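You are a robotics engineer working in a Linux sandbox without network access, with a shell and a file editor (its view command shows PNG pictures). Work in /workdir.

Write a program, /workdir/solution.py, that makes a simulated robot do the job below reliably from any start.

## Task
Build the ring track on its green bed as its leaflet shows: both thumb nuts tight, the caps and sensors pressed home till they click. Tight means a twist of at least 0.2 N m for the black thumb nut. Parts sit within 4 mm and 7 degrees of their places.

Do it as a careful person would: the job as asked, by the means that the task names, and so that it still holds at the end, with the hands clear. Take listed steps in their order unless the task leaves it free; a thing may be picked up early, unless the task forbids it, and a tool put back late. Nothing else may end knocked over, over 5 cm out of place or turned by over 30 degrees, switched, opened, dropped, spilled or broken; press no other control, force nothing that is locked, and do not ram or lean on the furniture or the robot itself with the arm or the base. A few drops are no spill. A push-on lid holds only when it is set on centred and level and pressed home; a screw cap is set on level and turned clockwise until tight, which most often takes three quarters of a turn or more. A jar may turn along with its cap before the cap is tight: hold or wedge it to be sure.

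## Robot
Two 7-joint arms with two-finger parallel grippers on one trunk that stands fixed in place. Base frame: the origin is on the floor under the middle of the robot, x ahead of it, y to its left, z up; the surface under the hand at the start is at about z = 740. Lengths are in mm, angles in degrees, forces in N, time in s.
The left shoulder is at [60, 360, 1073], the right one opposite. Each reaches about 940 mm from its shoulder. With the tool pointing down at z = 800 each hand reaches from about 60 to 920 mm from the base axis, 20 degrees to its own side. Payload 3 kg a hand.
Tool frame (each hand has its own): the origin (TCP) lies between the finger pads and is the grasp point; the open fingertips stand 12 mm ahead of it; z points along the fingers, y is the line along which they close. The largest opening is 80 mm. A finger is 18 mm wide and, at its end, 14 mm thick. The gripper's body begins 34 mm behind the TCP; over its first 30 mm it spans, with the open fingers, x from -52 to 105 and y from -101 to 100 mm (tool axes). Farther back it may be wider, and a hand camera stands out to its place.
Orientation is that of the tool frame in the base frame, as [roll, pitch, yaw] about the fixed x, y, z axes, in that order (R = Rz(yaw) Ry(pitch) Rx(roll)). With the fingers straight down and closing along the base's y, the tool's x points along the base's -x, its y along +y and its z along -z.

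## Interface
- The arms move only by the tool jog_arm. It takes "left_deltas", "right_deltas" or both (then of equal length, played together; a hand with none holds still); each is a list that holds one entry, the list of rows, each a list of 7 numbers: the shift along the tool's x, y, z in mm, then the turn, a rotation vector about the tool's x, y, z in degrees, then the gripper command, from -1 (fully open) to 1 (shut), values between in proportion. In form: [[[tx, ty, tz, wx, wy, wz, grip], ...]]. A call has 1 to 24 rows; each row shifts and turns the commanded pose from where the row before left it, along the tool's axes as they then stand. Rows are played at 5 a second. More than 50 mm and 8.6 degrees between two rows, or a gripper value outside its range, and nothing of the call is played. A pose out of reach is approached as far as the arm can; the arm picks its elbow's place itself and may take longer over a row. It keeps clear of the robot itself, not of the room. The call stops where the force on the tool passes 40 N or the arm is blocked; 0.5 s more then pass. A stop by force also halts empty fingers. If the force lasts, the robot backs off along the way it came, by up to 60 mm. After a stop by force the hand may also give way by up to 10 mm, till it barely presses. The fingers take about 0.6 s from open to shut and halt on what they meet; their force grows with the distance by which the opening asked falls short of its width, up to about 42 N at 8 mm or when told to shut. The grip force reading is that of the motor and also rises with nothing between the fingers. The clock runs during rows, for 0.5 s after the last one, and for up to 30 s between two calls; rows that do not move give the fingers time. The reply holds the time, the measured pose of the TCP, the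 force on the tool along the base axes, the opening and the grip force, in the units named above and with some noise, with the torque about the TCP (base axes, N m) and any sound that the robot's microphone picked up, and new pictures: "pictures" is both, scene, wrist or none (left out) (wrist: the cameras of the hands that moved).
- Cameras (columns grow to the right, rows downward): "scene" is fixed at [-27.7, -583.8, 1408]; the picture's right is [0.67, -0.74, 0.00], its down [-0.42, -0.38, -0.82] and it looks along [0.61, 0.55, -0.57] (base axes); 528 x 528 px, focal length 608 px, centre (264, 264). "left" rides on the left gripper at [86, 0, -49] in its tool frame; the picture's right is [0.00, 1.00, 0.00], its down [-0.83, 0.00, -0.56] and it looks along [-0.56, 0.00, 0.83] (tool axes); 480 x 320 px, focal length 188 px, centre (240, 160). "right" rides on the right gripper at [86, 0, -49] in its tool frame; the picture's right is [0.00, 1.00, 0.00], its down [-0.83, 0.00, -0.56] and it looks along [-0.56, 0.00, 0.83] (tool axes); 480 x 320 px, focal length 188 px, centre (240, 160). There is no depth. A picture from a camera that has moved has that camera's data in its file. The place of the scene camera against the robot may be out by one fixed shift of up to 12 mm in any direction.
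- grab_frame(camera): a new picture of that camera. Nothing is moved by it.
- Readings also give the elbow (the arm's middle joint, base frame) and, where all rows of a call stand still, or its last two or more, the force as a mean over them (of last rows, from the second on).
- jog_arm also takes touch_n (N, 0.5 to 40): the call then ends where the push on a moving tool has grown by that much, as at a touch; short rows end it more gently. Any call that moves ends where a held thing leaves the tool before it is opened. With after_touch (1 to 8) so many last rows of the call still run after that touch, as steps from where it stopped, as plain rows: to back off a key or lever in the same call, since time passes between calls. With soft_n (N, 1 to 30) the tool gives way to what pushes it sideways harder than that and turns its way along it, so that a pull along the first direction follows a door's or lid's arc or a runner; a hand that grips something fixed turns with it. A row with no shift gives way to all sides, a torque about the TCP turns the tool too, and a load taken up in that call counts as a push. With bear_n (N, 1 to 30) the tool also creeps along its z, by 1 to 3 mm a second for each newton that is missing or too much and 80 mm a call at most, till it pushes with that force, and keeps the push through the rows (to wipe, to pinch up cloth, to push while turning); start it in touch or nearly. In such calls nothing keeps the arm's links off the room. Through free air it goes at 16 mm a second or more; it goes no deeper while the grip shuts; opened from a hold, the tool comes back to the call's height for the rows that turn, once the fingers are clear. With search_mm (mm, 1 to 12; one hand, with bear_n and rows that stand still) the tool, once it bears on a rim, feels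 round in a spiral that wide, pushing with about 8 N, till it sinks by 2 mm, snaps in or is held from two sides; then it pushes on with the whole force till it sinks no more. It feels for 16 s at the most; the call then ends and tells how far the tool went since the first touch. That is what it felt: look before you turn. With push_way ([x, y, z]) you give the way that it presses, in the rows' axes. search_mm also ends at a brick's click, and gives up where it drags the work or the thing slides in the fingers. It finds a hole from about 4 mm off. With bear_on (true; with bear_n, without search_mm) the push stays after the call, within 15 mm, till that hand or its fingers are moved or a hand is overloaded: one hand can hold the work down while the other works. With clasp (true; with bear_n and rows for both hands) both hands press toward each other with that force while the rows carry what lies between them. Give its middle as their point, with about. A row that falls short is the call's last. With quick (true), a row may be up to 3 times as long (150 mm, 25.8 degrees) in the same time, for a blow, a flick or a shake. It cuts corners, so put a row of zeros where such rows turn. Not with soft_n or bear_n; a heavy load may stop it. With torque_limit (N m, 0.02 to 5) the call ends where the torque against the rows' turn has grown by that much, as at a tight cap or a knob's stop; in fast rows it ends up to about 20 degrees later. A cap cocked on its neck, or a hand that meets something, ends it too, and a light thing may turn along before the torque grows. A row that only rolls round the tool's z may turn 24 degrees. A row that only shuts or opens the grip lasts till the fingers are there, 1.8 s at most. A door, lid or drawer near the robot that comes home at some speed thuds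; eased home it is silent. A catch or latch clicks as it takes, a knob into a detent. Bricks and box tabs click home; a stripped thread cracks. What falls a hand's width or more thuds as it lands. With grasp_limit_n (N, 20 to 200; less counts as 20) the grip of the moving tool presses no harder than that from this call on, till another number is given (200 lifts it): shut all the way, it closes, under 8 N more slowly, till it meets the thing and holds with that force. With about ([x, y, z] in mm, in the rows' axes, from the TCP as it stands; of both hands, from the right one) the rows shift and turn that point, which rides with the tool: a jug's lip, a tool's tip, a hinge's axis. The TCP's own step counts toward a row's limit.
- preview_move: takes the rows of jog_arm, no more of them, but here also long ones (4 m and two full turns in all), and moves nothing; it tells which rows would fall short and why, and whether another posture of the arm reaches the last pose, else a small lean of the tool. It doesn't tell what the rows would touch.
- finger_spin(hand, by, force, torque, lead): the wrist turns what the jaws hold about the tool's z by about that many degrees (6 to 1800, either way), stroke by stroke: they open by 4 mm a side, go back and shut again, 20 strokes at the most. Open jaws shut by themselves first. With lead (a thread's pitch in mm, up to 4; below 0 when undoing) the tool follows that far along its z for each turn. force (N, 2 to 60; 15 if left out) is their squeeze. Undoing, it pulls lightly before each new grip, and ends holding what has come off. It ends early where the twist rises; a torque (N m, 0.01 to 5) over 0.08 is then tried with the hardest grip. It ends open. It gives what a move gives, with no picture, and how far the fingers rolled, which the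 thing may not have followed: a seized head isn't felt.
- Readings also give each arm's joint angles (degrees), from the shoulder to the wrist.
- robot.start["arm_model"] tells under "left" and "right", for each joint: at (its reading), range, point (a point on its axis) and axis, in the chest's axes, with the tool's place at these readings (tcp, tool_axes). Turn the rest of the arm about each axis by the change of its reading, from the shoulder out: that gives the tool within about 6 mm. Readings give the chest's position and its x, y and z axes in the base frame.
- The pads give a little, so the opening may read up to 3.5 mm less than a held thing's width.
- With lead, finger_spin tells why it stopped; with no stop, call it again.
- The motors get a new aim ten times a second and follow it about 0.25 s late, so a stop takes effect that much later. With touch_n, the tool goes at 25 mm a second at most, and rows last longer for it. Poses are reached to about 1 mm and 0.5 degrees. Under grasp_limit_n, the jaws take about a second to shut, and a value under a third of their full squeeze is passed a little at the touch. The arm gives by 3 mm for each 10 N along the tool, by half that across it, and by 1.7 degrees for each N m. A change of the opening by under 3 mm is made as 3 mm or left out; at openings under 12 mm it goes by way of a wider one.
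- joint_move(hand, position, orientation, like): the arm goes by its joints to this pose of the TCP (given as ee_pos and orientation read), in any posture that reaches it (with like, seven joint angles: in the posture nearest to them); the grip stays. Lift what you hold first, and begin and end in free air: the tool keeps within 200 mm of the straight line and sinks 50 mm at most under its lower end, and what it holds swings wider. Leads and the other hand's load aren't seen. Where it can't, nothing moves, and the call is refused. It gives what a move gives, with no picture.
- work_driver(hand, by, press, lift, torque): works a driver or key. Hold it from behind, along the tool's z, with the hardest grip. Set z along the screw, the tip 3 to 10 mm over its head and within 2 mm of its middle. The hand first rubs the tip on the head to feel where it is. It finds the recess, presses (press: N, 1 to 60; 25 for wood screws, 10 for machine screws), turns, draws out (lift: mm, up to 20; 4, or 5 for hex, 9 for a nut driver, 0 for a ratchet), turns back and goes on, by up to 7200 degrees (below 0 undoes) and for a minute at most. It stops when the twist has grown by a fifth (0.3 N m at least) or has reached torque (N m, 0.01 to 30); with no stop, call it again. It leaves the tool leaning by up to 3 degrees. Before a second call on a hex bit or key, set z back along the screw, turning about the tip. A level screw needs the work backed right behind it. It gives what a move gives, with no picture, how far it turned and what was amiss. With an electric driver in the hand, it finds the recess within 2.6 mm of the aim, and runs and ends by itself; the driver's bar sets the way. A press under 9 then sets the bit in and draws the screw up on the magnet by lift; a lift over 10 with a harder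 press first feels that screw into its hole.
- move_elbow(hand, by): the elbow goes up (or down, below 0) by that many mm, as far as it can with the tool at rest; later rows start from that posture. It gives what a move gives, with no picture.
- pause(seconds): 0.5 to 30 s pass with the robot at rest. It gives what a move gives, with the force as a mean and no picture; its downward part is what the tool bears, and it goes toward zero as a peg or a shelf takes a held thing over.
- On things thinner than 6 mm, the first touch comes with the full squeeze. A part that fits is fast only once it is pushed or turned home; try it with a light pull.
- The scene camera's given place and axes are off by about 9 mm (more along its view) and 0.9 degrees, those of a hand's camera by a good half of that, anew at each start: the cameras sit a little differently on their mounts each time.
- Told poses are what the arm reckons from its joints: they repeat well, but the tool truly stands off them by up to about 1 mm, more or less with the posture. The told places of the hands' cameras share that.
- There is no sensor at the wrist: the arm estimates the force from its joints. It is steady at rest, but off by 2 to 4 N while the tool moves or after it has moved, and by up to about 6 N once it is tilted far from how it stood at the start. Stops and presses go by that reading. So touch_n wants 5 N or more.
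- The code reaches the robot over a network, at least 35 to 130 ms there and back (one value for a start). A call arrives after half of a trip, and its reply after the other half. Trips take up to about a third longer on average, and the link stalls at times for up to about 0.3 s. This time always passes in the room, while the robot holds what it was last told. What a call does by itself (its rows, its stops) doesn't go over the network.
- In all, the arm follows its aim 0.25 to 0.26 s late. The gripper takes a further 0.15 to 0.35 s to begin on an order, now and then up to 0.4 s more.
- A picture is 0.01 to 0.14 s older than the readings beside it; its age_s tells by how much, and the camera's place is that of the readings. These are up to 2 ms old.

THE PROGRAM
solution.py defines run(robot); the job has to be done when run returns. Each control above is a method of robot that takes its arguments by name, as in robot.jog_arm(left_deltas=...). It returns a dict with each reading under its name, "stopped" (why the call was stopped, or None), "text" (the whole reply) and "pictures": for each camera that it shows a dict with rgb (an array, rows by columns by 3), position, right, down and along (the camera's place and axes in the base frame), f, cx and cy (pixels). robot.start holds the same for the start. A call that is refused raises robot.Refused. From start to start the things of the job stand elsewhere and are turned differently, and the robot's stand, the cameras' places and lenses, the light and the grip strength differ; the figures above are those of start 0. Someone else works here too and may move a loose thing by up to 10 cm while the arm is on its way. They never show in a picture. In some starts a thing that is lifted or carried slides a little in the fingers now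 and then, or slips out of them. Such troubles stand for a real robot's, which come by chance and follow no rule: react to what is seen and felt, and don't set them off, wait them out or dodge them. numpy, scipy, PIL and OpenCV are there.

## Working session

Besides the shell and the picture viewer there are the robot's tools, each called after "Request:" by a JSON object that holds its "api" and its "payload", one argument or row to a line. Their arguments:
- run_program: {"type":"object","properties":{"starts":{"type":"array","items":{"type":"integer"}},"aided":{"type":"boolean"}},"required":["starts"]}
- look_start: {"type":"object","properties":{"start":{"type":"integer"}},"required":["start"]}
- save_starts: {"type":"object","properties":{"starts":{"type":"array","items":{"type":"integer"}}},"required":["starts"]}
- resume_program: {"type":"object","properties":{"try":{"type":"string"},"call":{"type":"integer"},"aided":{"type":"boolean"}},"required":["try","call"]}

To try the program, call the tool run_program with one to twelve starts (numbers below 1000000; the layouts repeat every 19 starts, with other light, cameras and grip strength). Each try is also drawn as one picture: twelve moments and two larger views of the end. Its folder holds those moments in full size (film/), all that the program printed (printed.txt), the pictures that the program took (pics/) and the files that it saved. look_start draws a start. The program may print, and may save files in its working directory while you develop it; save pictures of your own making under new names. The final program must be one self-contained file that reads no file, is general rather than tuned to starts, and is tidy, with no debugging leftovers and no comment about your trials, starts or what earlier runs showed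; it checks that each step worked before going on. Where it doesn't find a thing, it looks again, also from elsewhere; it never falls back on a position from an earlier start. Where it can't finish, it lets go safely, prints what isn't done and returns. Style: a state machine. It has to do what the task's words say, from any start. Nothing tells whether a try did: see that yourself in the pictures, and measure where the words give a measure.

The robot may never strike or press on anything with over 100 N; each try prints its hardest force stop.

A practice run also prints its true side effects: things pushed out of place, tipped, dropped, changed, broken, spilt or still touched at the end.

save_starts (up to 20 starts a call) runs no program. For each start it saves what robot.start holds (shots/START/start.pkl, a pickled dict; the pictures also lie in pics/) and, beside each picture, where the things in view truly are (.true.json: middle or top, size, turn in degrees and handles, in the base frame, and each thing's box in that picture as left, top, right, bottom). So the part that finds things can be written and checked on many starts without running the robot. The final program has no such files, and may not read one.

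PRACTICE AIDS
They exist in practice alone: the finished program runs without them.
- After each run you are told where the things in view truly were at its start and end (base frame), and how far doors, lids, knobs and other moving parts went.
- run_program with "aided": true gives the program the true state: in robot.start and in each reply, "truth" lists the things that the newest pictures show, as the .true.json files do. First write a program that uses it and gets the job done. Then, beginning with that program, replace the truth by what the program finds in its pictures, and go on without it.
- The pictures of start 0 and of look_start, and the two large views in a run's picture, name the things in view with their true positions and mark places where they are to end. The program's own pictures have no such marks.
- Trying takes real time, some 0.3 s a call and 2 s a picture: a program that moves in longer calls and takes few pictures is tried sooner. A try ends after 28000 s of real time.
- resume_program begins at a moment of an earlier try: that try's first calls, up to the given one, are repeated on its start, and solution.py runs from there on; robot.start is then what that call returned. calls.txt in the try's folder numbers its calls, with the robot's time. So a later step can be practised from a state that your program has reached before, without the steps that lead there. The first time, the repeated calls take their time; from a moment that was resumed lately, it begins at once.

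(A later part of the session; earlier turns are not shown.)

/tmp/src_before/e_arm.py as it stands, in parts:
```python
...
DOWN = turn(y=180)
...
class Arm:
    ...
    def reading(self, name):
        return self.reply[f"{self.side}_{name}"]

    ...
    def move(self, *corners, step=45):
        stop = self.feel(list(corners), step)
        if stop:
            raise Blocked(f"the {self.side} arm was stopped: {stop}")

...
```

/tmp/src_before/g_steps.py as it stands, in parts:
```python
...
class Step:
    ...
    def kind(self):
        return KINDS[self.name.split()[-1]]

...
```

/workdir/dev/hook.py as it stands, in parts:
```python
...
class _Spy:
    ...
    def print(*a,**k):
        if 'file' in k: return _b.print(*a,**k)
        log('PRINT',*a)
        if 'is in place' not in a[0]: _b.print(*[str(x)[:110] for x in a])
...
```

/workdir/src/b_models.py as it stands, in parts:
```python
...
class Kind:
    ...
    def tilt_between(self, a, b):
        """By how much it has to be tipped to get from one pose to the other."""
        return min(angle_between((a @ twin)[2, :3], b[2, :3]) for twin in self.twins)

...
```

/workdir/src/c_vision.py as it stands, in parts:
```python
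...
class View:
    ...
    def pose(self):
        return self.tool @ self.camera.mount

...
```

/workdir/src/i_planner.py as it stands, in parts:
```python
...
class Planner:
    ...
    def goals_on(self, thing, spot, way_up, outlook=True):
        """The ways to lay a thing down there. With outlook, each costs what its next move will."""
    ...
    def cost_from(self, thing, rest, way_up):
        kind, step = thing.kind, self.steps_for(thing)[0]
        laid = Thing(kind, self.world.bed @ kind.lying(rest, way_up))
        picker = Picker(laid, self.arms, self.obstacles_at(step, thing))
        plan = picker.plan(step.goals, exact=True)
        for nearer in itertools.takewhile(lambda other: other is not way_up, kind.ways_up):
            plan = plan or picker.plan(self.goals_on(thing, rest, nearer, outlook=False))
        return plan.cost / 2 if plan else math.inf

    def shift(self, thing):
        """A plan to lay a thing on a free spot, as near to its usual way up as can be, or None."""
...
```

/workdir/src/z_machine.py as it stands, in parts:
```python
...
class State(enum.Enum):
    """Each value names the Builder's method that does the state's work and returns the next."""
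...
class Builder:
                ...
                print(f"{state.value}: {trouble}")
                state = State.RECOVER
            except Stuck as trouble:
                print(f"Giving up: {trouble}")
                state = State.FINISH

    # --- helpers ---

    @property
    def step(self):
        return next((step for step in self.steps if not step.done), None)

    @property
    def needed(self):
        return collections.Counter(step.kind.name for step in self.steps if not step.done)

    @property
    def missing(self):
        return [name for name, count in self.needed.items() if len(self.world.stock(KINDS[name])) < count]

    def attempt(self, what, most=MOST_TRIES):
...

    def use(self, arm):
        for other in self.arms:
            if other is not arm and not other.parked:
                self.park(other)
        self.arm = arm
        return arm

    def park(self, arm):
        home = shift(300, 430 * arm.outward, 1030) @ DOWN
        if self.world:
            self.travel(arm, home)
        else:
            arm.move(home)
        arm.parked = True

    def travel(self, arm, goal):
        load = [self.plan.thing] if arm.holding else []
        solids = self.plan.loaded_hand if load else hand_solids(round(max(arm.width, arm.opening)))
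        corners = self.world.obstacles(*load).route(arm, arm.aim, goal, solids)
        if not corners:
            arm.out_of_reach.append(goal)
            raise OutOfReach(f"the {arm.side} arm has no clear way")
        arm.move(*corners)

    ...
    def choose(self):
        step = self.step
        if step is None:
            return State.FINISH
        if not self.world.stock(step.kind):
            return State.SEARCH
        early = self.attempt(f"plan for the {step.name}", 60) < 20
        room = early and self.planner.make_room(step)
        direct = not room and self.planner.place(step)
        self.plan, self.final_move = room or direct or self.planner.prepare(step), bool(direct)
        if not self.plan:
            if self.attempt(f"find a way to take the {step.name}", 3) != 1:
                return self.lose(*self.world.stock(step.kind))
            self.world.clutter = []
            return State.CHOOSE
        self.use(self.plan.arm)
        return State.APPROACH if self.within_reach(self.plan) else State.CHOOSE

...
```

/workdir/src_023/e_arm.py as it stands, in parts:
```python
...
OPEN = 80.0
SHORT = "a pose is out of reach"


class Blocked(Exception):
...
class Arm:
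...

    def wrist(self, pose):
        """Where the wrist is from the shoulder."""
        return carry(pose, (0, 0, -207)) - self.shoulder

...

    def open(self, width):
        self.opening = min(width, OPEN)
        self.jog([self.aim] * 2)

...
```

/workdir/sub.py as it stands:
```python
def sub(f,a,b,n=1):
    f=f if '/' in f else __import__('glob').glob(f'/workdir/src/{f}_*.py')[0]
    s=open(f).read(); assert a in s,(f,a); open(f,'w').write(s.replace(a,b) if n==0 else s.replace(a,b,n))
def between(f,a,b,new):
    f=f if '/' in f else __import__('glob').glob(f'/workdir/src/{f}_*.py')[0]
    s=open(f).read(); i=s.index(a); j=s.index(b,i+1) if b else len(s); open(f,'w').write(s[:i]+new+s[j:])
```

```bash
cd /workdir && python - <<'E'
import numpy as np, glob
for d in sorted(glob.glob('runs/0[23]*_start*/joints.txt')):
    try: J=np.loadtxt(d)
    except: continue
    if J.ndim<2 or len(J)<300: continue
    o=[]
    for s in(1,0):
        R=J[J[:,1]==s]
        if len(R): o.append(f"j3>40: {np.mean(abs(R[:,10])>40):.2f} >90: {np.mean(abs(R[:,10])>90):.2f} maxj1 {abs(R[:,8]).max():.0f} maxj5 {abs(R[:,12]).max():.0f}")
    print(d.split('/')[1],' | '.join(o))
E
cat > solution.py <<'E'
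import numpy as np
np.set_printoptions(suppress=True,precision=1,linewidth=200)
def run(robot):
    def show(tag,r): print(tag,r['t'],r['right_ee_pos'],r['right_orientation'],r['right_joint angles'],r['right_elbow'],r['right_grip_width'],r.get('stopped'),[l for l in r['text'].split('\n') if not l.startswith(('left','right_','chest','t:','pic'))])
    show('start',robot.start)
    for by in (400,400,50):
        try: show(f'elbow {by}',robot.move_elbow(hand='right',by=by))
        except robot.Refused as e: print('refused',e)
E
```

```text
022_start101 j3>40: 0.25 >90: 0.25 maxj1 70 maxj5 121 | j3>40: 0.04 >90: 0.00 maxj1 70 maxj5 62
022_start109 j3>40: 0.33 >90: 0.18 maxj1 127 maxj5 92 | j3>40: 0.35 >90: 0.01 maxj1 126 maxj5 74
022_start114 j3>40: 0.14 >90: 0.08 maxj1 161 maxj5 74 | j3>40: 0.09 >90: 0.00 maxj1 104 maxj5 67
022_start96 j3>40: 0.31 >90: 0.30 maxj1 164 maxj5 94 | j3>40: 0.06 >90: 0.00 maxj1 64 maxj5 58
023_start121 j3>40: 0.00 >90: 0.00 maxj1 57 maxj5 52 | j3>40: 0.07 >90: 0.00 maxj1 95 maxj5 45
023_start122 j3>40: 0.27 >90: 0.27 maxj1 95 maxj5 64 | j3>40: 0.64 >90: 0.43 maxj1 133 maxj5 96
023_start123 j3>40: 0.03 >90: 0.00 maxj1 37 maxj5 58 | j3>40: 0.00 >90: 0.00 maxj1 71 maxj5 81
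023_start124 j3>40: 0.13 >90: 0.00 maxj1 113 maxj5 72 | j3>40: 0.25 >90: 0.00 maxj1 77 maxj5 59
023_start125 j3>40: 0.09 >90: 0.00 maxj1 51 maxj5 118 | j3>40: 0.00 >90: 0.00 maxj1 56 maxj5 38
023_start126 j3>40: 0.46 >90: 0.36 maxj1 159 maxj5 67 | j3>40: 0.00 >90: 0.00 maxj1 70 maxj5 80
023_start127 j3>40: 0.01 >90: 0.00 maxj1 52 maxj5 56 | j3>40: 0.09 >90: 0.01 maxj1 137 maxj5 45
024_start116 j3>40: 0.27 >90: 0.04 maxj1 130 maxj5 76 | j3>40: 0.13 >90: 0.00 maxj1 61 maxj5 68
024_start119 j3>40: 0.20 >90: 0.07 maxj1 105 maxj5 63 | j3>40: 0.00 >90: 0.00 maxj1 48 maxj5 37
024_start121 j3>40: 0.58 >90: 0.54 maxj1 164 maxj5 92 | j3>40: 0.62 >90: 0.62 maxj1 147 maxj5 91
024_start129 j3>40: 0.01 >90: 0.00 maxj1 51 maxj5 38 | j3>40: 0.08 >90: 0.00 maxj1 112 maxj5 133
024_start130 j3>40: 0.14 >90: 0.00 maxj1 35 maxj5 48 | j3>40: 0.10 >90: 0.10 maxj1 125 maxj5 104
024_start131 j3>40: 0.02 >90: 0.00 maxj1 51 maxj5 38 | j3>40: 0.04 >90: 0.00 maxj1 103 maxj5 60
024_start132 j3>40: 0.25 >90: 0.00 maxj1 103 maxj5 79 | j3>40: 0.01 >90: 0.00 maxj1 70 maxj5 45
025_start134 j3>40: 0.50 >90: 0.46 maxj1 164 maxj5 93 | j3>40: 0.03 >90: 0.00 maxj1 118 maxj5 90
025_start135 j3>40: 0.54 >90: 0.20 maxj1 142 maxj5 72 | j3>40: 0.25 >90: 0.04 maxj1 126 maxj5 53
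026_start132 j3>40: 0.01 >90: 0.00 maxj1 86 maxj5 70 | j3>40: 0.08 >90: 0.00 maxj1 71 maxj5 67
026_start136 j3>40: 0.06 >90: 0.00 maxj1 33 maxj5 36 | j3>40: 0.12 >90: 0.00 maxj1 88 maxj5 43
026_start137 j3>40: 0.55 >90: 0.01 maxj1 126 maxj5 75 | j3>40: 0.00 >90: 0.00 maxj1 38 maxj5 31
026_start138 j3>40: 0.00 >90: 0.00 maxj1 47 maxj5 63 | j3>40: 0.00 >90: 0.00 maxj1 49 maxj5 36
026_start139 j3>40: 0.39 >90: 0.25 maxj1 102 maxj5 75 | j3>40: 0.10 >90: 0.00 maxj1 64 maxj5 54
026_start140 j3>40: 0.01 >90: 0.00 maxj1 66 maxj5 37 | j3>40: 0.05 >90: 0.00 maxj1 95 maxj5 61
026_start141 j3>40: 0.28 >90: 0.26 maxj1 125 maxj5 61 | j3>40: 0.42 >90: 0.02 maxj1 144 maxj5 99
026_start142 j3>40: 0.02 >90: 0.00 maxj1 51 maxj5 65 | j3>40: 0.72 >90: 0.62 maxj1 164 maxj5 99
026_start143 j3>40: 0.02 >90: 0.00 maxj1 114 maxj5 73 | j3>40: 0.09 >90: 0.00 maxj1 85 maxj5 47
026_start144 j3>40: 0.28 >90: 0.08 maxj1 104 maxj5 71 | j3>40: 0.00 >90: 0.00 maxj1 67 maxj5 37
029_start136 j3>40: 0.21 >90: 0.00 maxj1 30 maxj5 63 | j3>40: 0.26 >90: 0.02 maxj1 136 maxj5 119
030_start146 j3>40: 0.00 >90: 0.00 maxj1 38 maxj5 23 | j3>40: 0.00 >90: 0.00 maxj1 44 maxj5 33
030_start147 j3>40: 0.02 >90: 0.00 maxj1 72 maxj5 38 | j3>40: 0.54 >90: 0.00 maxj1 96 maxj5 73
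030_start148 j3>40: 0.00 >90: 0.00 maxj1 47 maxj5 20 | j3>40: 0.00 >90: 0.00 maxj1 29 maxj5 36
034_start156 j3>40: 0.30 >90: 0.00 maxj1 89 maxj5 60 | j3>40: 0.00 >90: 0.00 maxj1 42 maxj5 32
035_start157 j3>40: 0.11 >90: 0.07 maxj1 110 maxj5 54 | j3>40: 0.00 >90: 0.00 maxj1 47 maxj5 34
035_start158 j3>40: 0.20 >90: 0.20 maxj1 69 maxj5 53 | j3>40: 0.02 >90: 0.00 maxj1 101 maxj5 80
035_start159 j3>40: 0.08 >90: 0.00 maxj1 62 maxj5 83 | j3>40: 0.06 >90: 0.00 maxj1 69 maxj5 48
035_start160 j3>40: 0.46 >90: 0.37 maxj1 92 maxj5 68 | j3>40: 0.50 >90: 0.42 maxj1 108 maxj5 95
035_start161 j3>40: 0.05 >90: 0.00 maxj1 63 maxj5 46 | j3>40: 0.54 >90: 0.47 maxj1 164 maxj5 98
035_start162 j3>40: 0.14 >90: 0.00 maxj1 115 maxj5 58 | j3>40: 0.39 >90: 0.00 maxj1 145 maxj5 87
035_start163 j3>40: 0.05 >90: 0.00 maxj1 77 maxj5 46 | j3>40: 0.00 >90: 0.00 maxj1 86 maxj5 72
035_start164 j3>40: 0.37 >90: 0.28 maxj1 159 maxj5 67 | j3>40: 0.00 >90: 0.00 maxj1 69 maxj5 80
035_start165 j3>40: 0.02 >90: 0.00 maxj1 53 maxj5 53 | j3>40: 0.10 >90: 0.01 maxj1 136 maxj5 46
035_start166 j3>40: 0.00 >90: 0.00 maxj1 54 maxj5 47 | j3>40: 0.89 >90: 0.82 maxj1 164 maxj5 102
```

Request:
{"api": "resume_program", "payload": {
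  "try": "035_start166",
  "call": 106,
  "aided": true
}}

```text
start 166: the program ran to its end; ended at 221 s after 3 calls; force stops 0; side effects: none; picture: runs/036_start166/film.png
truly, at the start (base frame, mm): leaf spring middle [674.0, -186.0, 780.0], turned -90.0 degrees; leaf spring middle [722.0, -190.0, 780.0], turned -90.0 degrees; magnet coil middle [601.0, -317.0, 760.0], turned 91.0 degrees; balance weight middle [617.0, -11.0, 749.0], turned 140.0 degrees; balance weight middle [633.0, -131.0, 749.0], turned -119.0 degrees; track carrier middle [617.0, 88.0, 768.0], turned 38.0 degrees; ring chute middle [658.0, 241.0, 750.0], turned 2.0 degrees; cover rail middle [727.0, 307.0, 744.0], turned -1.0 degrees; end stop middle [806.0, -233.0, 747.0], turned 9.0 degrees; weight cap middle [819.0, 9.0, 746.0], turned -41.0 degrees; weight cap middle [704.0, -352.0, 746.0], turned 96.0 degrees; black thumb nut middle [775.0, -353.0, 749.0], turned 100.0 degrees; black thumb nut middle [794.0, -298.0, 749.0], turned 35.0 degrees; ring sensor middle [885.0, -98.0, 748.0], turned 40.0 degrees; ring sensor middle [840.0, 126.0, 748.0], turned -89.0 degrees; bending roller middle [609.0, -427.0, 747.0], turned -90.0 degrees
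truly, at the end (base frame, mm): leaf spring middle [674.0, -186.0, 780.0], turned -90.0 degrees; leaf spring middle [722.0, -190.0, 780.0], turned -90.0 degrees; magnet coil middle [601.0, -317.0, 760.0], turned 91.0 degrees; balance weight middle [617.0, -11.0, 749.0], turned 140.0 degrees; balance weight middle [633.0, -131.0, 749.0], turned -119.0 degrees; track carrier middle [617.0, 88.0, 768.0], turned 38.0 degrees; ring chute middle [658.0, 241.0, 750.0], turned 2.0 degrees; cover rail middle [727.0, 307.0, 744.0], turned -1.0 degrees; end stop middle [806.0, -233.0, 747.0], turned 9.0 degrees; weight cap middle [564.0, -80.0, 746.0], turned 179.0 degrees; weight cap middle [704.0, -352.0, 746.0], turned 96.0 degrees; black thumb nut middle [775.0, -353.0, 749.0], turned 100.0 degrees; black thumb nut middle [794.0, -298.0, 749.0], turned 35.0 degrees; ring sensor middle [585.0, -229.0, 748.0], turned 31.0 degrees; ring sensor middle [796.0, 175.0, 748.0], turned -91.0 degrees; bending roller middle [609.0, -427.0, 747.0], turned -90.0 degrees
start 217.8 [564.2, -170.6, 920.7] [180.0, 0.0, 179.8] [84.4, 25.0, -64.7, 127.6, 32.1, 45.9, -1.4] [150.1, -202.9, 1344.9] 80.0 None ["right joints allow a turn about the tool's z of: [140.0, -220.0]"]
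elbow 400 219.0 [564.2, -170.8, 920.6] [180.0, 0.1, 179.8] [72.9, 17.7, -52.6, 128.5, 21.0, 42.4, 6.1] [165.1, -242.1, 1359.0] 80.0 None ['right hand out of reach, approached as far as the arm can: row 1']
elbow 400 220.2 [564.3, -170.7, 920.4] [180.0, 0.1, 179.9] [58.5, 13.7, -38.0, 128.9, 12.8, 40.9, 11.7] [174.9, -268.9, 1364.9] 80.0 None ['right hand out of reach, approached as far as the arm can: row 1']
elbow 50 221.1 [564.2, -170.6, 920.3] [180.0, 0.1, 179.9] [58.6, 13.7, -38.0, 128.9, 12.9, 40.9, 11.7] [174.9, -268.9, 1364.9] 80.0 None ['right hand out of reach, approached as far as the arm can: row 1']
```

```bash
cd /workdir && python - <<'E'
import numpy as np, glob
np.set_printoptions(suppress=True,linewidth=200,precision=0)
for d in sorted(glob.glob('runs/0[23]*_start*/joints.txt')):
    try: J=np.loadtxt(d)
    except: continue
    if J.ndim<2 or len(J)<300: continue
    for s in(1,0):
        R=J[(J[:,1]==s)&(abs(abs(J[:,3])-430)<4)&(abs(J[:,4]-1030)<4)]
        if len(R) and abs(R[:,10]).max()>60:
            r=R[abs(R[:,10]).argmax()]; print(d.split('/')[1],s,r[0],r[8:],'first',R[0,8:])
E
```

```text
022_start109 0 222.0 [ 126.   69. -143.  169.   35.   78.  -48.] first [-11. -58.  -6. 171.  -5.  67. -12.]
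023_start127 0 396.0 [ 123.   70. -141.  168.   36.   80.  -49.] first [-12. -58.  -4. 171.  -4.  67. -13.]
025_start135 1 679.0 [-142.   82.  132.  166.  -47.   92.   28.] first [  2. -60. -18. 170. -17.  70.  -2.]
026_start137 1 99.0 [ 126.   70. -143.  169.   35.   78.  -48.] first [ -5. -59. -12. 171. -11.  68.  -7.]
026_start141 0 256.0 [-144.   80.  134.  167.  -46.   89.   26.] first [-16. -58.  -0. 171.   0.  67. -16.]
029_start136 0 556.0 [ 123.   71. -141.  168.   38.   80.  -50.] first [ 30. -75. -43. 168. -41.  84.  21.]
035_start162 0 259.0 [-145.   81.  133.  167.  -46.   89.   26.] first [-11. -58.  -6. 171.  -5.  67. -13.]
035_start165 0 408.0 [ 122.   71. -141.  168.   38.   80.  -50.] first [-10. -58.  -6. 171.  -6.  67. -11.]
```

```bash
cd /workdir && cat > solution.py <<'E'
import numpy as np
np.set_printoptions(suppress=True,precision=1,linewidth=200)
def run(robot):
    def show(tag,r): print(tag,r['t'],r['right_ee_pos'],r['right_orientation'],r['right_joint angles'],r['right_elbow'],r['right_grip_width'],r['right_ft_force'],r.get('stopped'),[l for l in r['text'].split('\n') if not l.startswith(('left','right_','chest','t:','pic'))])
    show('start',robot.start)
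    r=robot.jog_arm(right_deltas=[[[-10,30,-10,0,0,0,-1]]*3+[[0,0,0,0,0,0,-1]]]); show('jog',r)
    try: show('joint',robot.joint_move(hand='right',position=[330,-340,1060],orientation=[180,0,180],like=[0,-50,0,165,0,65,0]))
    except robot.Refused as e: print('refused',e)
    r=robot.jog_arm(right_deltas=[[[0,0,0,0,0,0,-1]]]); show('jog',r)
    r=robot.jog_arm(right_deltas=[[[-10,0,0,0,0,0,-1],[0,0,0,0,0,0,-1]]]); show('jog',r)
E
```

```text
(no output)
```

Request:
{"api": "resume_program", "payload": {
  "try": "035_start165",
  "call": 408,
  "aided": true
}}

```text
start 165: the program ran to its end; ended at 954 s after 4 calls; force stops 0; side effects: none; picture: runs/037_start165/film.png
truly, at the start (base frame, mm): leaf spring middle [574.0, -86.0, 780.0], turned -90.0 degrees; leaf spring middle [622.0, -90.0, 780.0], turned -90.0 degrees; magnet coil middle [480.0, -122.0, 760.0], turned -123.0 degrees; balance weight middle [528.0, 99.0, 749.0], turned -98.0 degrees; balance weight middle [534.0, 25.0, 749.0], turned 128.0 degrees; track carrier middle [545.0, 212.0, 768.0], turned 151.0 degrees; ring chute middle [616.0, 333.0, 750.0], turned -12.0 degrees; cover rail middle [610.0, 415.0, 744.0], turned 1.0 degrees; end stop middle [714.0, 0.0, 747.0], turned 7.0 degrees; weight cap middle [638.0, -262.0, 746.0], turned 126.0 degrees; weight cap middle [760.0, -49.0, 746.0], turned 79.0 degrees; black thumb nut middle [591.0, -162.0, 749.0], turned 164.0 degrees; black thumb nut middle [645.0, -144.0, 749.0], turned -137.0 degrees; ring sensor middle [736.0, 238.0, 748.0], turned 116.0 degrees; ring sensor middle [776.0, -138.0, 748.0], turned 40.0 degrees; roller cap middle [579.0, -317.0, 746.0], turned -90.0 degrees
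truly, at the end (base frame, mm): leaf spring middle [644.0, 143.0, 797.0], turned -90.0 degrees; leaf spring middle [644.0, 37.0, 797.0], turned -90.0 degrees; magnet coil middle [644.0, 90.0, 780.0], turned 180.0 degrees; balance weight middle [644.0, -4.0, 769.0], turned -158.0 degrees; balance weight middle [644.0, 184.0, 769.0], turned 23.0 degrees; track carrier middle [644.0, 82.0, 843.0], turned -90.0 degrees; ring chute middle [644.0, 79.0, 854.0], turned -90.0 degrees; cover rail middle [644.0, 88.0, 858.0], turned -90.0 degrees; end stop middle [644.0, -18.0, 860.0], turned 90.0 degrees; weight cap middle [644.0, 184.0, 786.0], turned 128.0 degrees; weight cap middle [644.0, -4.0, 786.0], turned 108.0 degrees; black thumb nut middle [654.0, 118.0, 871.0], turned -174.0 degrees; black thumb nut middle [654.0, 46.0, 871.0], turned -40.0 degrees; ring sensor middle [736.0, 238.0, 748.0], turned 116.0 degrees; ring sensor middle [636.0, 167.0, 871.0], turned 165.0 degrees; bending roller middle [509.0, -327.0, 747.0], turned -90.0 degrees
start 944.9 [299.4, -430.9, 1028.2] [180.0, 0.1, -179.9] [122.5, 71.3, -140.7, 168.4, 37.6, 80.3, -50.2] [-46.0, -97.1, 1234.9] 60.7 [-0.3, 1.1, 0.7] None ["right joints allow a turn about the tool's z of: [190.0, -180.0]"]
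jog 946.3 [329.8, -340.5, 1058.6] [180.0, 0.1, -179.9] [129.8, 75.2, -135.7, 161.0, 42.5, 89.0, -37.1] [-82.1, -99.9, 1211.0] 79.9 [1.3, 0.1, 3.3] None ["right joints allow a turn about the tool's z of: [170.0, -190.0]"]
joint 951.8 [330.1, -340.2, 1059.8] [-179.9, -0.1, -179.8] [2.0, -53.5, 2.1, 164.5, 1.7, 69.1, 2.5] [-145.2, -363.9, 1326.9] 79.9 [1.5, -0.2, 2.0] None []
jog 952.6 [330.5, -340.0, 1059.9] [-179.9, -0.1, -179.8] [2.1, -53.4, 2.1, 164.4, 1.7, 69.1, 2.5] [-145.2, -363.9, 1326.9] 79.9 [1.1, -0.3, 2.3] None ["right joints allow a turn about the tool's z of: [170.0, -270.0]"]
jog 953.5 [340.3, -340.2, 1060.0] [-179.9, -0.1, -179.8] [1.9, -51.0, 2.1, 163.2, 1.6, 67.8, 2.4] [-133.0, -364.1, 1336.2] 79.9 [0.4, -0.1, 2.1] None ["right joints allow a turn about the tool's z of: [170.0, -270.0]"]
```

```bash
cd /workdir && python - <<'E'
from sub import *
sub('e','''SHORT = "a pose is out of reach"
''','''SHORT = "a pose is out of reach"
ELBOW_UP = [0, -50, 0, 160, 0, 70, 0]
''')
sub('e','''    def wrist(self, pose):''','''    @property
    def twisted(self):
        return abs(self.reading("joint angles")[2]) > 33

    def wrist(self, pose):''')
sub('e','''    def open(self, width):''','''    def unwind(self):
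        """Go back to the posture with the elbow up, from which the arm drifts as it works."""
        self.reply = self.robot.joint_move(hand=self.side, position=self.reading("ee_pos"),
                                           orientation=self.reading("orientation"), like=ELBOW_UP)
        self.aim = self.pose

    def open(self, width):''')
between('z','''    def use(self, arm):''','''        load = [self.plan.thing] if arm.holding''','''    def use(self, arm):
        """Park the other arm, and bring this one into a good posture."""
        for other in self.arms:
            if other is not arm and not other.parked:
                self.travel(other, shift(300, 430 * other.outward, 1030) @ DOWN)
                other.parked = True
        self.arm = arm
        if arm.twisted:
            with contextlib.suppress(OutOfReach, self.robot.Refused):
                self.travel(arm, shift(300, 230 * arm.outward, 1060) @ DOWN)
                arm.unwind()
        return arm

    def travel(self, arm, goal):
        if not self.world:
            arm.move(goal)
            return
''')
sub('i','''        for nearer in itertools.takewhile(lambda other: other is not way_up, kind.ways_up):
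            plan = plan or picker.plan(self.goals_on(thing, rest, nearer, outlook=False))
''','''        nearer = list(itertools.takewhile(lambda other: other is not way_up, kind.ways_up))
        if all(kind.tilt_between(other, thing.pose) > 10 for other in nearer):
            for other in nearer:
                plan = plan or picker.plan(self.goals_on(thing, rest, other, outlook=False))
''')
sub('z','''            self.world.clutter = []
            return State.CHOOSE''','''            self.world.clutter = []
            for arm in self.arms:
                arm.out_of_reach = []
            return State.CHOOSE''')
E
grep -n "park\b\|park(" src/*.py dev/*.py | head; sed -n 84,112p src/z_machine.py; ./bd
```

```text
dev/exp1.py:3:    def park(a): a.move(shift(z=max(1000-a.aim[2,3],0))@a.aim,shift(300,430*a.outward,1030)@DOWN)
dev/exp1.py:10:        bed=find_bed(V); park(R); V=[]; beds={}
dev/exp1.py:19:            park(a)
dev/exp1.py:30:        for a in arms: a.camera=Camera(*S['cams'][a.side]); park(a)
dev/exp1.py:43:            if last not in(None,a): park(last)
dev/exp1.py:77:    park(last)

    def use(self, arm):
        """Park the other arm, and bring this one into a good posture."""
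        for other in self.arms:
            if other is not arm and not other.parked:
                self.travel(other, shift(300, 430 * other.outward, 1030) @ DOWN)
                other.parked = True
        self.arm = arm
        if arm.twisted:
            with contextlib.suppress(OutOfReach, self.robot.Refused):
                self.travel(arm, shift(300, 230 * arm.outward, 1060) @ DOWN)
                arm.unwind()
        return arm

    def travel(self, arm, goal):
        if not self.world:
            arm.move(goal)
            return
        load = [self.plan.thing] if arm.holding else []
        solids = self.plan.loaded_hand if load else hand_solids(round(max(arm.width, arm.opening)))
        corners = self.world.obstacles(*load).route(arm, arm.aim, goal, solids)
        if not corners:
            arm.out_of_reach.append(goal)
            raise OutOfReach(f"the {arm.side} arm has no clear way")
        arm.move(*corners)

    def look_at(self, points, yaw=0):
        """Pictures from above these points of the table (in the bed's frame)."""
        views, obstacles = [], self.world.obstacles()
2245 lines
```

```bash
cd /workdir && grep -n "twisted\|unwind\|ELBOW_UP" src/*.py solution.py | head -20 && sed -n '/def cost_from/,/return plan.cost/p' src/i_planner.py && python dev/lint.py && tail -1 solution.py && ls runs | tail -3
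```

```text
src/e_arm.py:8:ELBOW_UP = [0, -50, 0, 160, 0, 70, 0]
src/e_arm.py:64:    def twisted(self):
src/e_arm.py:158:    def unwind(self):
src/e_arm.py:161:                                           orientation=self.reading("orientation"), like=ELBOW_UP)
src/z_machine.py:92:        if arm.twisted:
src/z_machine.py:95:                arm.unwind()
solution.py:927:ELBOW_UP = [0, -50, 0, 160, 0, 70, 0]
solution.py:983:    def twisted(self):
solution.py:1077:    def unwind(self):
solution.py:1080:                                           orientation=self.reading("orientation"), like=ELBOW_UP)
solution.py:1740:        if arm.twisted:
solution.py:1743:                arm.unwind()
    def cost_from(self, thing, rest, way_up):
        kind, step = thing.kind, self.steps_for(thing)[0]
        laid = Thing(kind, self.world.bed @ kind.lying(rest, way_up))
        picker = Picker(laid, self.arms, self.obstacles_at(step, thing))
        plan = picker.plan(step.goals, exact=True)
        nearer = list(itertools.takewhile(lambda other: other is not way_up, kind.ways_up))
        if all(kind.tilt_between(other, thing.pose) > 10 for other in nearer):
            for other in nearer:
                plan = plan or picker.plan(self.goals_on(thing, rest, other, outlook=False))
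        return plan.cost / 2 if plan else math.inf
lines>110: []
_CFG.update({})
035_start166
036_start166
037_start165
```

```bash
cd /workdir && python - <<'E'
from sub import *
between('z','''    def use(self, arm):''','''    def travel(self, arm, goal):''','''    def use(self, arm):
        """Park the other arm, and bring this one into a good posture."""
        for other in self.arms:
            if other is not arm and not other.parked:
                self.straighten(other)
                self.travel(other, shift(300, 430 * other.outward, 1030) @ DOWN)
                other.parked = True
        self.arm = arm
        self.straighten(arm)
        return arm

    def straighten(self, arm):
        if arm.twisted:
            with contextlib.suppress(OutOfReach):
                self.travel(arm, shift(300, 230 * arm.outward, 1060) @ DOWN)
            if arm.pose[0, 3] < 380 and arm.pose[2, 3] > 1000:
                with contextlib.suppress(self.robot.Refused):
                    arm.unwind()

''')
E
sed -n 84,108p src/z_machine.py; ./bd
```

```text
    def use(self, arm):
        """Park the other arm, and bring this one into a good posture."""
        for other in self.arms:
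            if other is not arm and not other.parked:
                self.straighten(other)
                self.travel(other, shift(300, 430 * other.outward, 1030) @ DOWN)
                other.parked = True
        self.arm = arm
        self.straighten(arm)
        return arm

    def straighten(self, arm):
        if arm.twisted:
            with contextlib.suppress(OutOfReach):
                self.travel(arm, shift(300, 230 * arm.outward, 1060) @ DOWN)
            if arm.pose[0, 3] < 380 and arm.pose[2, 3] > 1000:
                with contextlib.suppress(self.robot.Refused):
                    arm.unwind()

    def travel(self, arm, goal):
        if not self.world:
            arm.move(goal)
            return
        load = [self.plan.thing] if arm.holding else []
2251 lines
```

Request:
{"api": "run_program", "payload": {
  "starts": [166,161,167,168,169,170,171,172],
  "aided": true
}}

```text
start 166: the program ran to its end; ended at 1301 s after 565 calls; force stops 0; side effects: none; picture: runs/038_start166/film.png
truly, at the start (base frame, mm): leaf spring middle [674.0, -186.0, 780.0], turned -90.0 degrees; leaf spring middle [722.0, -190.0, 780.0], turned -90.0 degrees; magnet coil middle [601.0, -317.0, 760.0], turned 91.0 degrees; balance weight middle [617.0, -11.0, 749.0], turned 140.0 degrees; balance weight middle [633.0, -131.0, 749.0], turned -119.0 degrees; track carrier middle [617.0, 88.0, 768.0], turned 38.0 degrees; ring chute middle [658.0, 241.0, 750.0], turned 2.0 degrees; cover rail middle [727.0, 307.0, 744.0], turned -1.0 degrees; end stop middle [806.0, -233.0, 747.0], turned 9.0 degrees; weight cap middle [819.0, 9.0, 746.0], turned -41.0 degrees; weight cap middle [704.0, -352.0, 746.0], turned 96.0 degrees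; black thumb nut middle [775.0, -353.0, 749.0], turned 100.0 degrees; black thumb nut middle [794.0, -298.0, 749.0], turned 35.0 degrees; ring sensor middle [885.0, -98.0, 748.0], turned 40.0 degrees; ring sensor middle [840.0, 126.0, 748.0], turned -89.0 degrees; bending roller middle [609.0, -427.0, 747.0], turned -90.0 degrees
truly, at the end (base frame, mm): leaf spring middle [744.0, -63.0, 797.0], turned -90.0 degrees; leaf spring middle [744.0, 43.0, 797.0], turned -90.0 degrees; magnet coil middle [744.0, -10.0, 780.0], turned 180.0 degrees; balance weight middle [744.0, 84.0, 769.0], turned -129.0 degrees; balance weight middle [744.0, -104.0, 769.0], turned -167.0 degrees; track carrier middle [745.0, -18.0, 843.0], turned -90.0 degrees; ring chute middle [744.0, -20.0, 854.0], turned -90.0 degrees; cover rail middle [745.0, -11.0, 858.0], turned -90.0 degrees; end stop middle [744.0, -117.0, 860.0], turned -90.0 degrees; weight cap middle [744.0, 84.0, 786.0], turned 41.0 degrees; weight cap middle [744.0, -104.0, 786.0], turned 155.0 degrees; black thumb nut middle [754.0, 18.0, 871.0], turned 133.0 degrees; black thumb nut middle [755.0, -54.0, 871.0], turned 17.0 degrees; ring sensor middle [737.0, -90.0, 871.0], turned -103.0 degrees; ring sensor middle [736.0, 67.0, 871.0], turned -101.0 degrees; ring track leaflet middle [1006.0, -10.0, 873.0], turned -90.0 degrees
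The ring track is built.

start 161: the program ran to its end; ended at 1083 s after 471 calls; force stops 0; side effects: none; picture: runs/038_start161/film.png
truly, at the start (base frame, mm): leaf spring middle [574.0, -86.0, 780.0], turned -90.0 degrees; leaf spring middle [622.0, -90.0, 780.0], turned -90.0 degrees; magnet coil middle [508.0, -77.0, 760.0], turned 49.0 degrees; balance weight middle [756.0, 81.0, 749.0], turned 87.0 degrees; balance weight middle [722.0, 12.0, 749.0], turned -74.0 degrees; track carrier middle [490.0, 111.0, 768.0], turned 103.0 degrees; ring chute middle [591.0, 277.0, 750.0], turned -10.0 degrees; cover rail middle [619.0, 393.0, 744.0], turned -19.0 degrees; end stop middle [584.0, -26.0, 747.0], turned 42.0 degrees; weight cap middle [461.0, -153.0, 746.0], turned 123.0 degrees; weight cap middle [703.0, -129.0, 746.0], turned 81.0 degrees; black thumb nut middle [625.0, -290.0, 749.0], turned 145.0 degrees; black thumb nut middle [759.0, -90.0, 749.0], turned 121.0 degrees; ring sensor middle [707.0, -195.0, 748.0], turned 13.0 degrees; ring sensor middle [760.0, 182.0, 748.0], turned 76.0 degrees; bending roller middle [509.0, -327.0, 747.0], turned -90.0 degrees
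truly, at the end (base frame, mm): leaf spring middle [644.0, 143.0, 797.0], turned -90.0 degrees; leaf spring middle [644.0, 37.0, 797.0], turned -90.0 degrees; magnet coil middle [644.0, 90.0, 780.0], turned 0.0 degrees; balance weight middle [644.0, -4.0, 769.0], turned 132.0 degrees; balance weight middle [644.0, 184.0, 769.0], turned -15.0 degrees; track carrier middle [644.0, 82.0, 843.0], turned -90.0 degrees; ring chute middle [644.0, 80.0, 854.0], turned -90.0 degrees; cover rail middle [644.0, 89.0, 858.0], turned -90.0 degrees; end stop middle [644.0, -17.0, 860.0], turned 90.0 degrees; weight cap middle [644.0, 184.0, 786.0], turned 109.0 degrees; weight cap middle [644.0, -4.0, 786.0], turned 64.0 degrees; black thumb nut middle [654.0, 118.0, 871.0], turned 170.0 degrees; black thumb nut middle [654.0, 46.0, 871.0], turned 141.0 degrees; ring sensor middle [636.0, 168.0, 871.0], turned 112.0 degrees; ring sensor middle [636.0, 11.0, 871.0], turned -133.0 degrees; wire clamp middle [509.0, -387.0, 748.0], turned -90.0 degrees
carry: the right arm was stopped: stopped in row 13 (right hand): the held thing left the tool; the commanded 
lift: the left arm was stopped: stopped in row 4 (left hand): the held thing left the tool; the commanded pose
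The ring track is built.

start 167: the program ran to its end; ended at 1042 s after 450 calls; force stops 0; side effects: none; picture: runs/038_start167/film.png
truly, at the start (base frame, mm): leaf spring middle [574.0, -186.0, 780.0], turned -90.0 degrees; leaf spring middle [622.0, -190.0, 780.0], turned -90.0 degrees; magnet coil middle [562.0, 8.0, 760.0], turned -167.0 degrees; balance weight middle [681.0, -290.0, 749.0], turned 84.0 degrees; balance weight middle [580.0, -257.0, 749.0], turned 117.0 degrees; track carrier middle [667.0, 156.0, 768.0], turned -164.0 degrees; ring chute middle [644.0, 233.0, 750.0], turned 0.0 degrees; cover rail middle [636.0, 300.0, 744.0], turned 4.0 degrees; end stop middle [502.0, -52.0, 747.0], turned 82.0 degrees; weight cap middle [518.0, -200.0, 746.0], turned -165.0 degrees; weight cap middle [534.0, -367.0, 746.0], turned 170.0 degrees; black thumb nut middle [559.0, -71.0, 749.0], turned -114.0 degrees; black thumb nut middle [740.0, -116.0, 749.0], turned 132.0 degrees; ring sensor middle [628.0, -368.0, 748.0], turned 10.0 degrees; ring sensor middle [503.0, -2.0, 748.0], turned 146.0 degrees; roller cap middle [579.0, -417.0, 746.0], turned -90.0 degrees
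truly, at the end (base frame, mm): leaf spring middle [644.0, -63.0, 797.0], turned -90.0 degrees; leaf spring middle [644.0, 43.0, 797.0], turned -90.0 degrees; magnet coil middle [644.0, -10.0, 780.0], turned -90.0 degrees; balance weight middle [644.0, 84.0, 769.0], turned 131.0 degrees; balance weight middle [644.0, -104.0, 769.0], turned -6.0 degrees; track carrier middle [644.0, -18.0, 843.0], turned -90.0 degrees; ring chute middle [644.0, -20.0, 854.0], turned -90.0 degrees; cover rail middle [644.0, -11.0, 858.0], turned -90.0 degrees; end stop middle [645.0, -118.0, 860.0], turned 91.0 degrees; weight cap middle [644.0, 84.0, 786.0], turned -119.0 degrees; weight cap middle [644.0, -104.0, 786.0], turned -113.0 degrees; black thumb nut middle [654.0, 18.0, 871.0], turned -110.0 degrees; black thumb nut middle [655.0, -54.0, 871.0], turned 20.0 degrees; ring sensor middle [636.0, 67.0, 871.0], turned 135.0 degrees; ring sensor middle [637.0, -90.0, 871.0], turned -64.0 degrees; ring track leaflet middle [906.0, -10.0, 873.0], turned -90.0 degrees
The ring track is built.

start 168: the program ran to its end; ended at 1223 s after 535 calls; force stops 0; side effects: none; picture: runs/038_start168/film.png
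truly, at the start (base frame, mm): leaf spring middle [524.0, -136.0, 780.0], turned -90.0 degrees; leaf spring middle [572.0, -140.0, 780.0], turned -90.0 degrees; magnet coil middle [612.0, -225.0, 760.0], turned 172.0 degrees; balance weight middle [805.0, -279.0, 749.0], turned 119.0 degrees; balance weight middle [420.0, 9.0, 749.0], turned 7.0 degrees; track carrier middle [440.0, 160.0, 768.0], turned 107.0 degrees; ring chute middle [569.0, 294.0, 750.0], turned 0.0 degrees; cover rail middle [611.0, 360.0, 744.0], turned 4.0 degrees; end stop middle [748.0, -244.0, 747.0], turned 9.0 degrees; weight cap middle [492.0, 14.0, 746.0], turned 36.0 degrees; weight cap middle [764.0, -195.0, 746.0], turned 97.0 degrees; black thumb nut middle [553.0, -279.0, 749.0], turned 114.0 degrees; black thumb nut middle [512.0, 67.0, 749.0], turned 164.0 degrees; ring sensor middle [716.0, -115.0, 748.0], turned 62.0 degrees; ring sensor middle [400.0, -279.0, 748.0], turned -107.0 degrees; roller cap middle [529.0, -367.0, 746.0], turned -90.0 degrees
truly, at the end (base frame, mm): 
carry: the right arm was stopped: stopped in row 5 (right hand): the held thing left the tool; the commanded p
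carry: the left arm was stopped: stopped in row 4 (left hand): the held thing left the tool; the commanded pos
carry: the right arm was stopped: stopped in row 13 (right hand): the held thing left the tool; the commanded 
The ring track is built.

start 169: the program ran to its end; ended at 1118 s after 494 calls; force stops 0; side effects: none; picture: runs/038_start169/film.png
truly, at the start (base frame, mm): leaf spring middle [574.0, -186.0, 780.0], turned -90.0 degrees; leaf spring middle [622.0, -190.0, 780.0], turned -90.0 degrees; magnet coil middle [488.0, -20.0, 760.0], turned -137.0 degrees; balance weight middle [746.0, -59.0, 749.0], turned 112.0 degrees; balance weight middle [754.0, -179.0, 749.0], turned 0.0 degrees; track carrier middle [635.0, 152.0, 768.0], turned -15.0 degrees; ring chute middle [665.0, 237.0, 750.0], turned -4.0 degrees; cover rail middle [634.0, 311.0, 744.0], turned 2.0 degrees; end stop middle [782.0, -422.0, 747.0], turned -86.0 degrees; weight cap middle [470.0, -236.0, 746.0], turned 146.0 degrees; weight cap middle [527.0, -156.0, 746.0], turned 164.0 degrees; black thumb nut middle [751.0, 70.0, 749.0], turned 161.0 degrees; black thumb nut middle [513.0, -290.0, 749.0], turned -144.0 degrees; ring sensor middle [606.0, -327.0, 748.0], turned 115.0 degrees; ring sensor middle [629.0, -288.0, 748.0], turned -117.0 degrees; bending roller middle [509.0, -427.0, 747.0], turned -90.0 degrees
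truly, at the end (base frame, mm): leaf spring middle [644.0, -63.0, 797.0], turned -90.0 degrees; leaf spring middle [644.0, 43.0, 797.0], turned -90.0 degrees; magnet coil middle [644.0, -10.0, 780.0], turned -90.0 degrees; balance weight middle [644.0, -104.0, 769.0], turned -107.0 degrees; balance weight middle [644.0, 84.0, 769.0], turned 61.0 degrees; track carrier middle [644.0, -18.0, 843.0], turned -90.0 degrees; ring chute middle [645.0, -20.0, 854.0], turned -90.0 degrees; cover rail middle [645.0, -11.0, 858.0], turned -90.0 degrees; end stop middle [645.0, -117.0, 860.0], turned 90.0 degrees; weight cap middle [644.0, -104.0, 786.0], turned -153.0 degrees; weight cap middle [644.0, 84.0, 786.0], turned -134.0 degrees; black thumb nut middle [654.0, -54.0, 871.0], turned 178.0 degrees; black thumb nut middle [654.0, 18.0, 871.0], turned -129.0 degrees; ring sensor middle [637.0, -89.0, 871.0], turned -67.0 degrees; ring sensor middle [636.0, 68.0, 871.0], turned 136.0 degrees; ring track leaflet middle [906.0, -10.0, 873.0], turned -90.0 degrees
lift: the left arm was stopped: stopped in row 4 (left hand): the held thing left the tool; the commanded pose
insert: 35 is not a number from 1 to 30
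insert: 35 is not a number from 1 to 30
The ring track is built.

start 170: the program ran to its end; ended at 1033 s after 440 calls; force stops 0; side effects: none; picture: runs/038_start170/film.png
truly, at the start (base frame, mm): leaf spring middle [474.0, -186.0, 780.0], turned -90.0 degrees; leaf spring middle [522.0, -190.0, 780.0], turned -90.0 degrees; magnet coil middle [400.0, -233.0, 760.0], turned 7.0 degrees; balance weight middle [434.0, -19.0, 749.0], turned -131.0 degrees; balance weight middle [584.0, -233.0, 749.0], turned 54.0 degrees; track carrier middle [414.0, 71.0, 768.0], turned 168.0 degrees; ring chute middle [453.0, 185.0, 750.0], turned -2.0 degrees; cover rail middle [525.0, 304.0, 744.0], turned 5.0 degrees; end stop middle [665.0, -339.0, 747.0], turned -87.0 degrees; weight cap middle [382.0, -2.0, 746.0], turned -77.0 degrees; weight cap middle [477.0, -382.0, 746.0], turned 99.0 degrees; black thumb nut middle [458.0, -231.0, 749.0], turned -104.0 degrees; black thumb nut middle [522.0, -351.0, 749.0], turned 34.0 degrees; ring sensor middle [574.0, 122.0, 748.0], turned 98.0 degrees; ring sensor middle [412.0, -325.0, 748.0], turned -18.0 degrees; roller cap middle [479.0, -417.0, 746.0], turned -90.0 degrees
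truly, at the end (base frame, mm): leaf spring middle [544.0, -63.0, 797.0], turned -90.0 degrees; leaf spring middle [544.0, 43.0, 797.0], turned -90.0 degrees; magnet coil middle [544.0, -10.0, 780.0], turned 90.0 degrees; balance weight middle [544.0, -104.0, 769.0], turned -158.0 degrees; balance weight middle [544.0, 84.0, 769.0], turned 18.0 degrees; track carrier middle [545.0, -18.0, 843.0], turned -90.0 degrees; ring chute middle [545.0, -20.0, 854.0], turned -89.0 degrees; cover rail middle [545.0, -11.0, 858.0], turned -90.0 degrees; end stop middle [546.0, -117.0, 860.0], turned -90.0 degrees; weight cap middle [544.0, 84.0, 786.0], turned -61.0 degrees; weight cap middle [544.0, -104.0, 786.0], turned 83.0 degrees; black thumb nut middle [555.0, -54.0, 871.0], turned -155.0 degrees; black thumb nut middle [555.0, 18.0, 871.0], turned 49.0 degrees; ring sensor middle [537.0, -90.0, 871.0], turned -86.0 degrees; ring sensor middle [537.0, 67.0, 871.0], turned 60.0 degrees; ring track leaflet middle [806.0, -10.0, 873.0], turned -90.0 degrees
The ring track is built.

start 171: the program ran to its end; ended at 501 s after 307 calls; force stops 0; side effects: none; picture: runs/038_start171/film.png
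truly, at the start (base frame, mm): leaf spring middle [524.0, -186.0, 780.0], turned -90.0 degrees; leaf spring middle [572.0, -190.0, 780.0], turned -90.0 degrees; magnet coil middle [689.0, -99.0, 760.0], turned 20.0 degrees; balance weight middle [433.0, -54.0, 749.0], turned -80.0 degrees; balance weight middle [570.0, -248.0, 749.0], turned -41.0 degrees; track carrier middle [707.0, 65.0, 768.0], turned -91.0 degrees; ring chute middle [643.0, 246.0, 750.0], turned -2.0 degrees; cover rail middle [464.0, 234.0, 744.0], turned -72.0 degrees; end stop middle [500.0, -336.0, 747.0], turned -7.0 degrees; weight cap middle [648.0, -326.0, 746.0], turned 102.0 degrees; weight cap middle [696.0, -298.0, 746.0], turned -16.0 degrees; black thumb nut middle [491.0, -278.0, 749.0], turned 117.0 degrees; black thumb nut middle [571.0, -384.0, 749.0], turned -147.0 degrees; ring sensor middle [703.0, -363.0, 748.0], turned -128.0 degrees; ring sensor middle [658.0, 39.0, 748.0], turned -63.0 degrees; bending roller middle [459.0, -427.0, 747.0], turned -90.0 degrees
truly, at the end (base frame, mm): leaf spring middle [594.0, -63.0, 797.0], turned -90.0 degrees; leaf spring middle [594.0, 43.0, 797.0], turned -90.0 degrees; magnet coil middle [594.0, -10.0, 780.0], turned 90.0 degrees; balance weight middle [594.0, 84.0, 769.0], turned -53.0 degrees; balance weight middle [594.0, -104.0, 769.0], turned -176.0 degrees; track carrier middle [595.0, -18.0, 843.0], turned -90.0 degrees; ring chute middle [721.0, 268.0, 750.0], turned -3.0 degrees; cover rail middle [464.0, 234.0, 744.0], turned -72.0 degrees; end stop middle [500.0, -336.0, 747.0], turned -7.0 degrees; weight cap middle [594.0, 84.0, 786.0], turned 148.0 degrees; weight cap middle [594.0, -104.0, 786.0], turned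 42.0 degrees; black thumb nut middle [491.0, -278.0, 749.0], turned 117.0 degrees; black thumb nut middle [571.0, -384.0, 749.0], turned -147.0 degrees; ring sensor middle [703.0, -363.0, 748.0], turned -128.0 degrees; ring sensor middle [454.0, 53.0, 748.0], turned 78.0 degrees; bending roller middle [459.0, -427.0, 747.0], turned -90.0 degrees
Giving up: too many tries to find a way to take the chute
Not done: chute, rail, left nut, right nut, stop, left sensor, right sensor

start 172: the program ran to its end; ended at 1389 s after 618 calls; force stops 0; side effects: none; picture: runs/038_start172/film.png
truly, at the start (base frame, mm): leaf spring middle [474.0, -86.0, 780.0], turned -90.0 degrees; leaf spring middle [522.0, -90.0, 780.0], turned -90.0 degrees; magnet coil middle [389.0, -122.0, 760.0], turned -140.0 degrees; balance weight middle [391.0, 33.0, 749.0], turned 88.0 degrees; balance weight middle [486.0, 94.0, 749.0], turned -127.0 degrees; track carrier middle [565.0, 230.0, 768.0], turned 170.0 degrees; ring chute middle [574.0, 332.0, 750.0], turned 2.0 degrees; cover rail middle [484.0, 398.0, 744.0], turned -179.0 degrees; end stop middle [585.0, -160.0, 747.0], turned 21.0 degrees; weight cap middle [520.0, -51.0, 746.0], turned -16.0 degrees; weight cap middle [487.0, -186.0, 746.0], turned -126.0 degrees; black thumb nut middle [466.0, -19.0, 749.0], turned 86.0 degrees; black thumb nut middle [638.0, 14.0, 749.0], turned 49.0 degrees; ring sensor middle [592.0, -269.0, 748.0], turned -109.0 degrees; ring sensor middle [500.0, 195.0, 748.0], turned 176.0 degrees; wire former middle [584.0, -376.0, 751.0], turned -90.0 degrees
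truly, at the end (base frame, mm): leaf spring middle [544.0, 37.0, 797.0], turned -90.0 degrees; leaf spring middle [544.0, 143.0, 797.0], turned -90.0 degrees; magnet coil middle [544.0, 90.0, 780.0], turned -90.0 degrees; balance weight middle [544.0, 184.0, 769.0], turned -109.0 degrees; balance weight middle [544.0, -4.0, 769.0], turned -24.0 degrees; track carrier middle [543.0, 82.0, 843.0], turned -90.0 degrees; ring chute middle [543.0, 79.0, 854.0], turned -89.0 degrees; cover rail middle [543.0, 89.0, 858.0], turned -90.0 degrees; end stop middle [544.0, -18.0, 860.0], turned 90.0 degrees; weight cap middle [544.0, -4.0, 786.0], turned -31.0 degrees; weight cap middle [544.0, 184.0, 786.0], turned -140.0 degrees; black thumb nut middle [553.0, 46.0, 871.0], turned 87.0 degrees; black thumb nut middle [553.0, 118.0, 871.0], turned -146.0 degrees; ring sensor middle [535.0, 167.0, 871.0], turned 165.0 degrees; ring sensor middle [535.0, 10.0, 871.0], turned -124.0 degrees; wire clamp middle [409.0, -387.0, 748.0], turned -90.0 degrees
lift: the left arm was stopped: stopped in row 4 (left hand): the held thing left the tool; the commanded pose
carry: the left arm was stopped: stopped in row 14 (left hand): the held thing left the tool; the commanded po
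The ring track is built.
```

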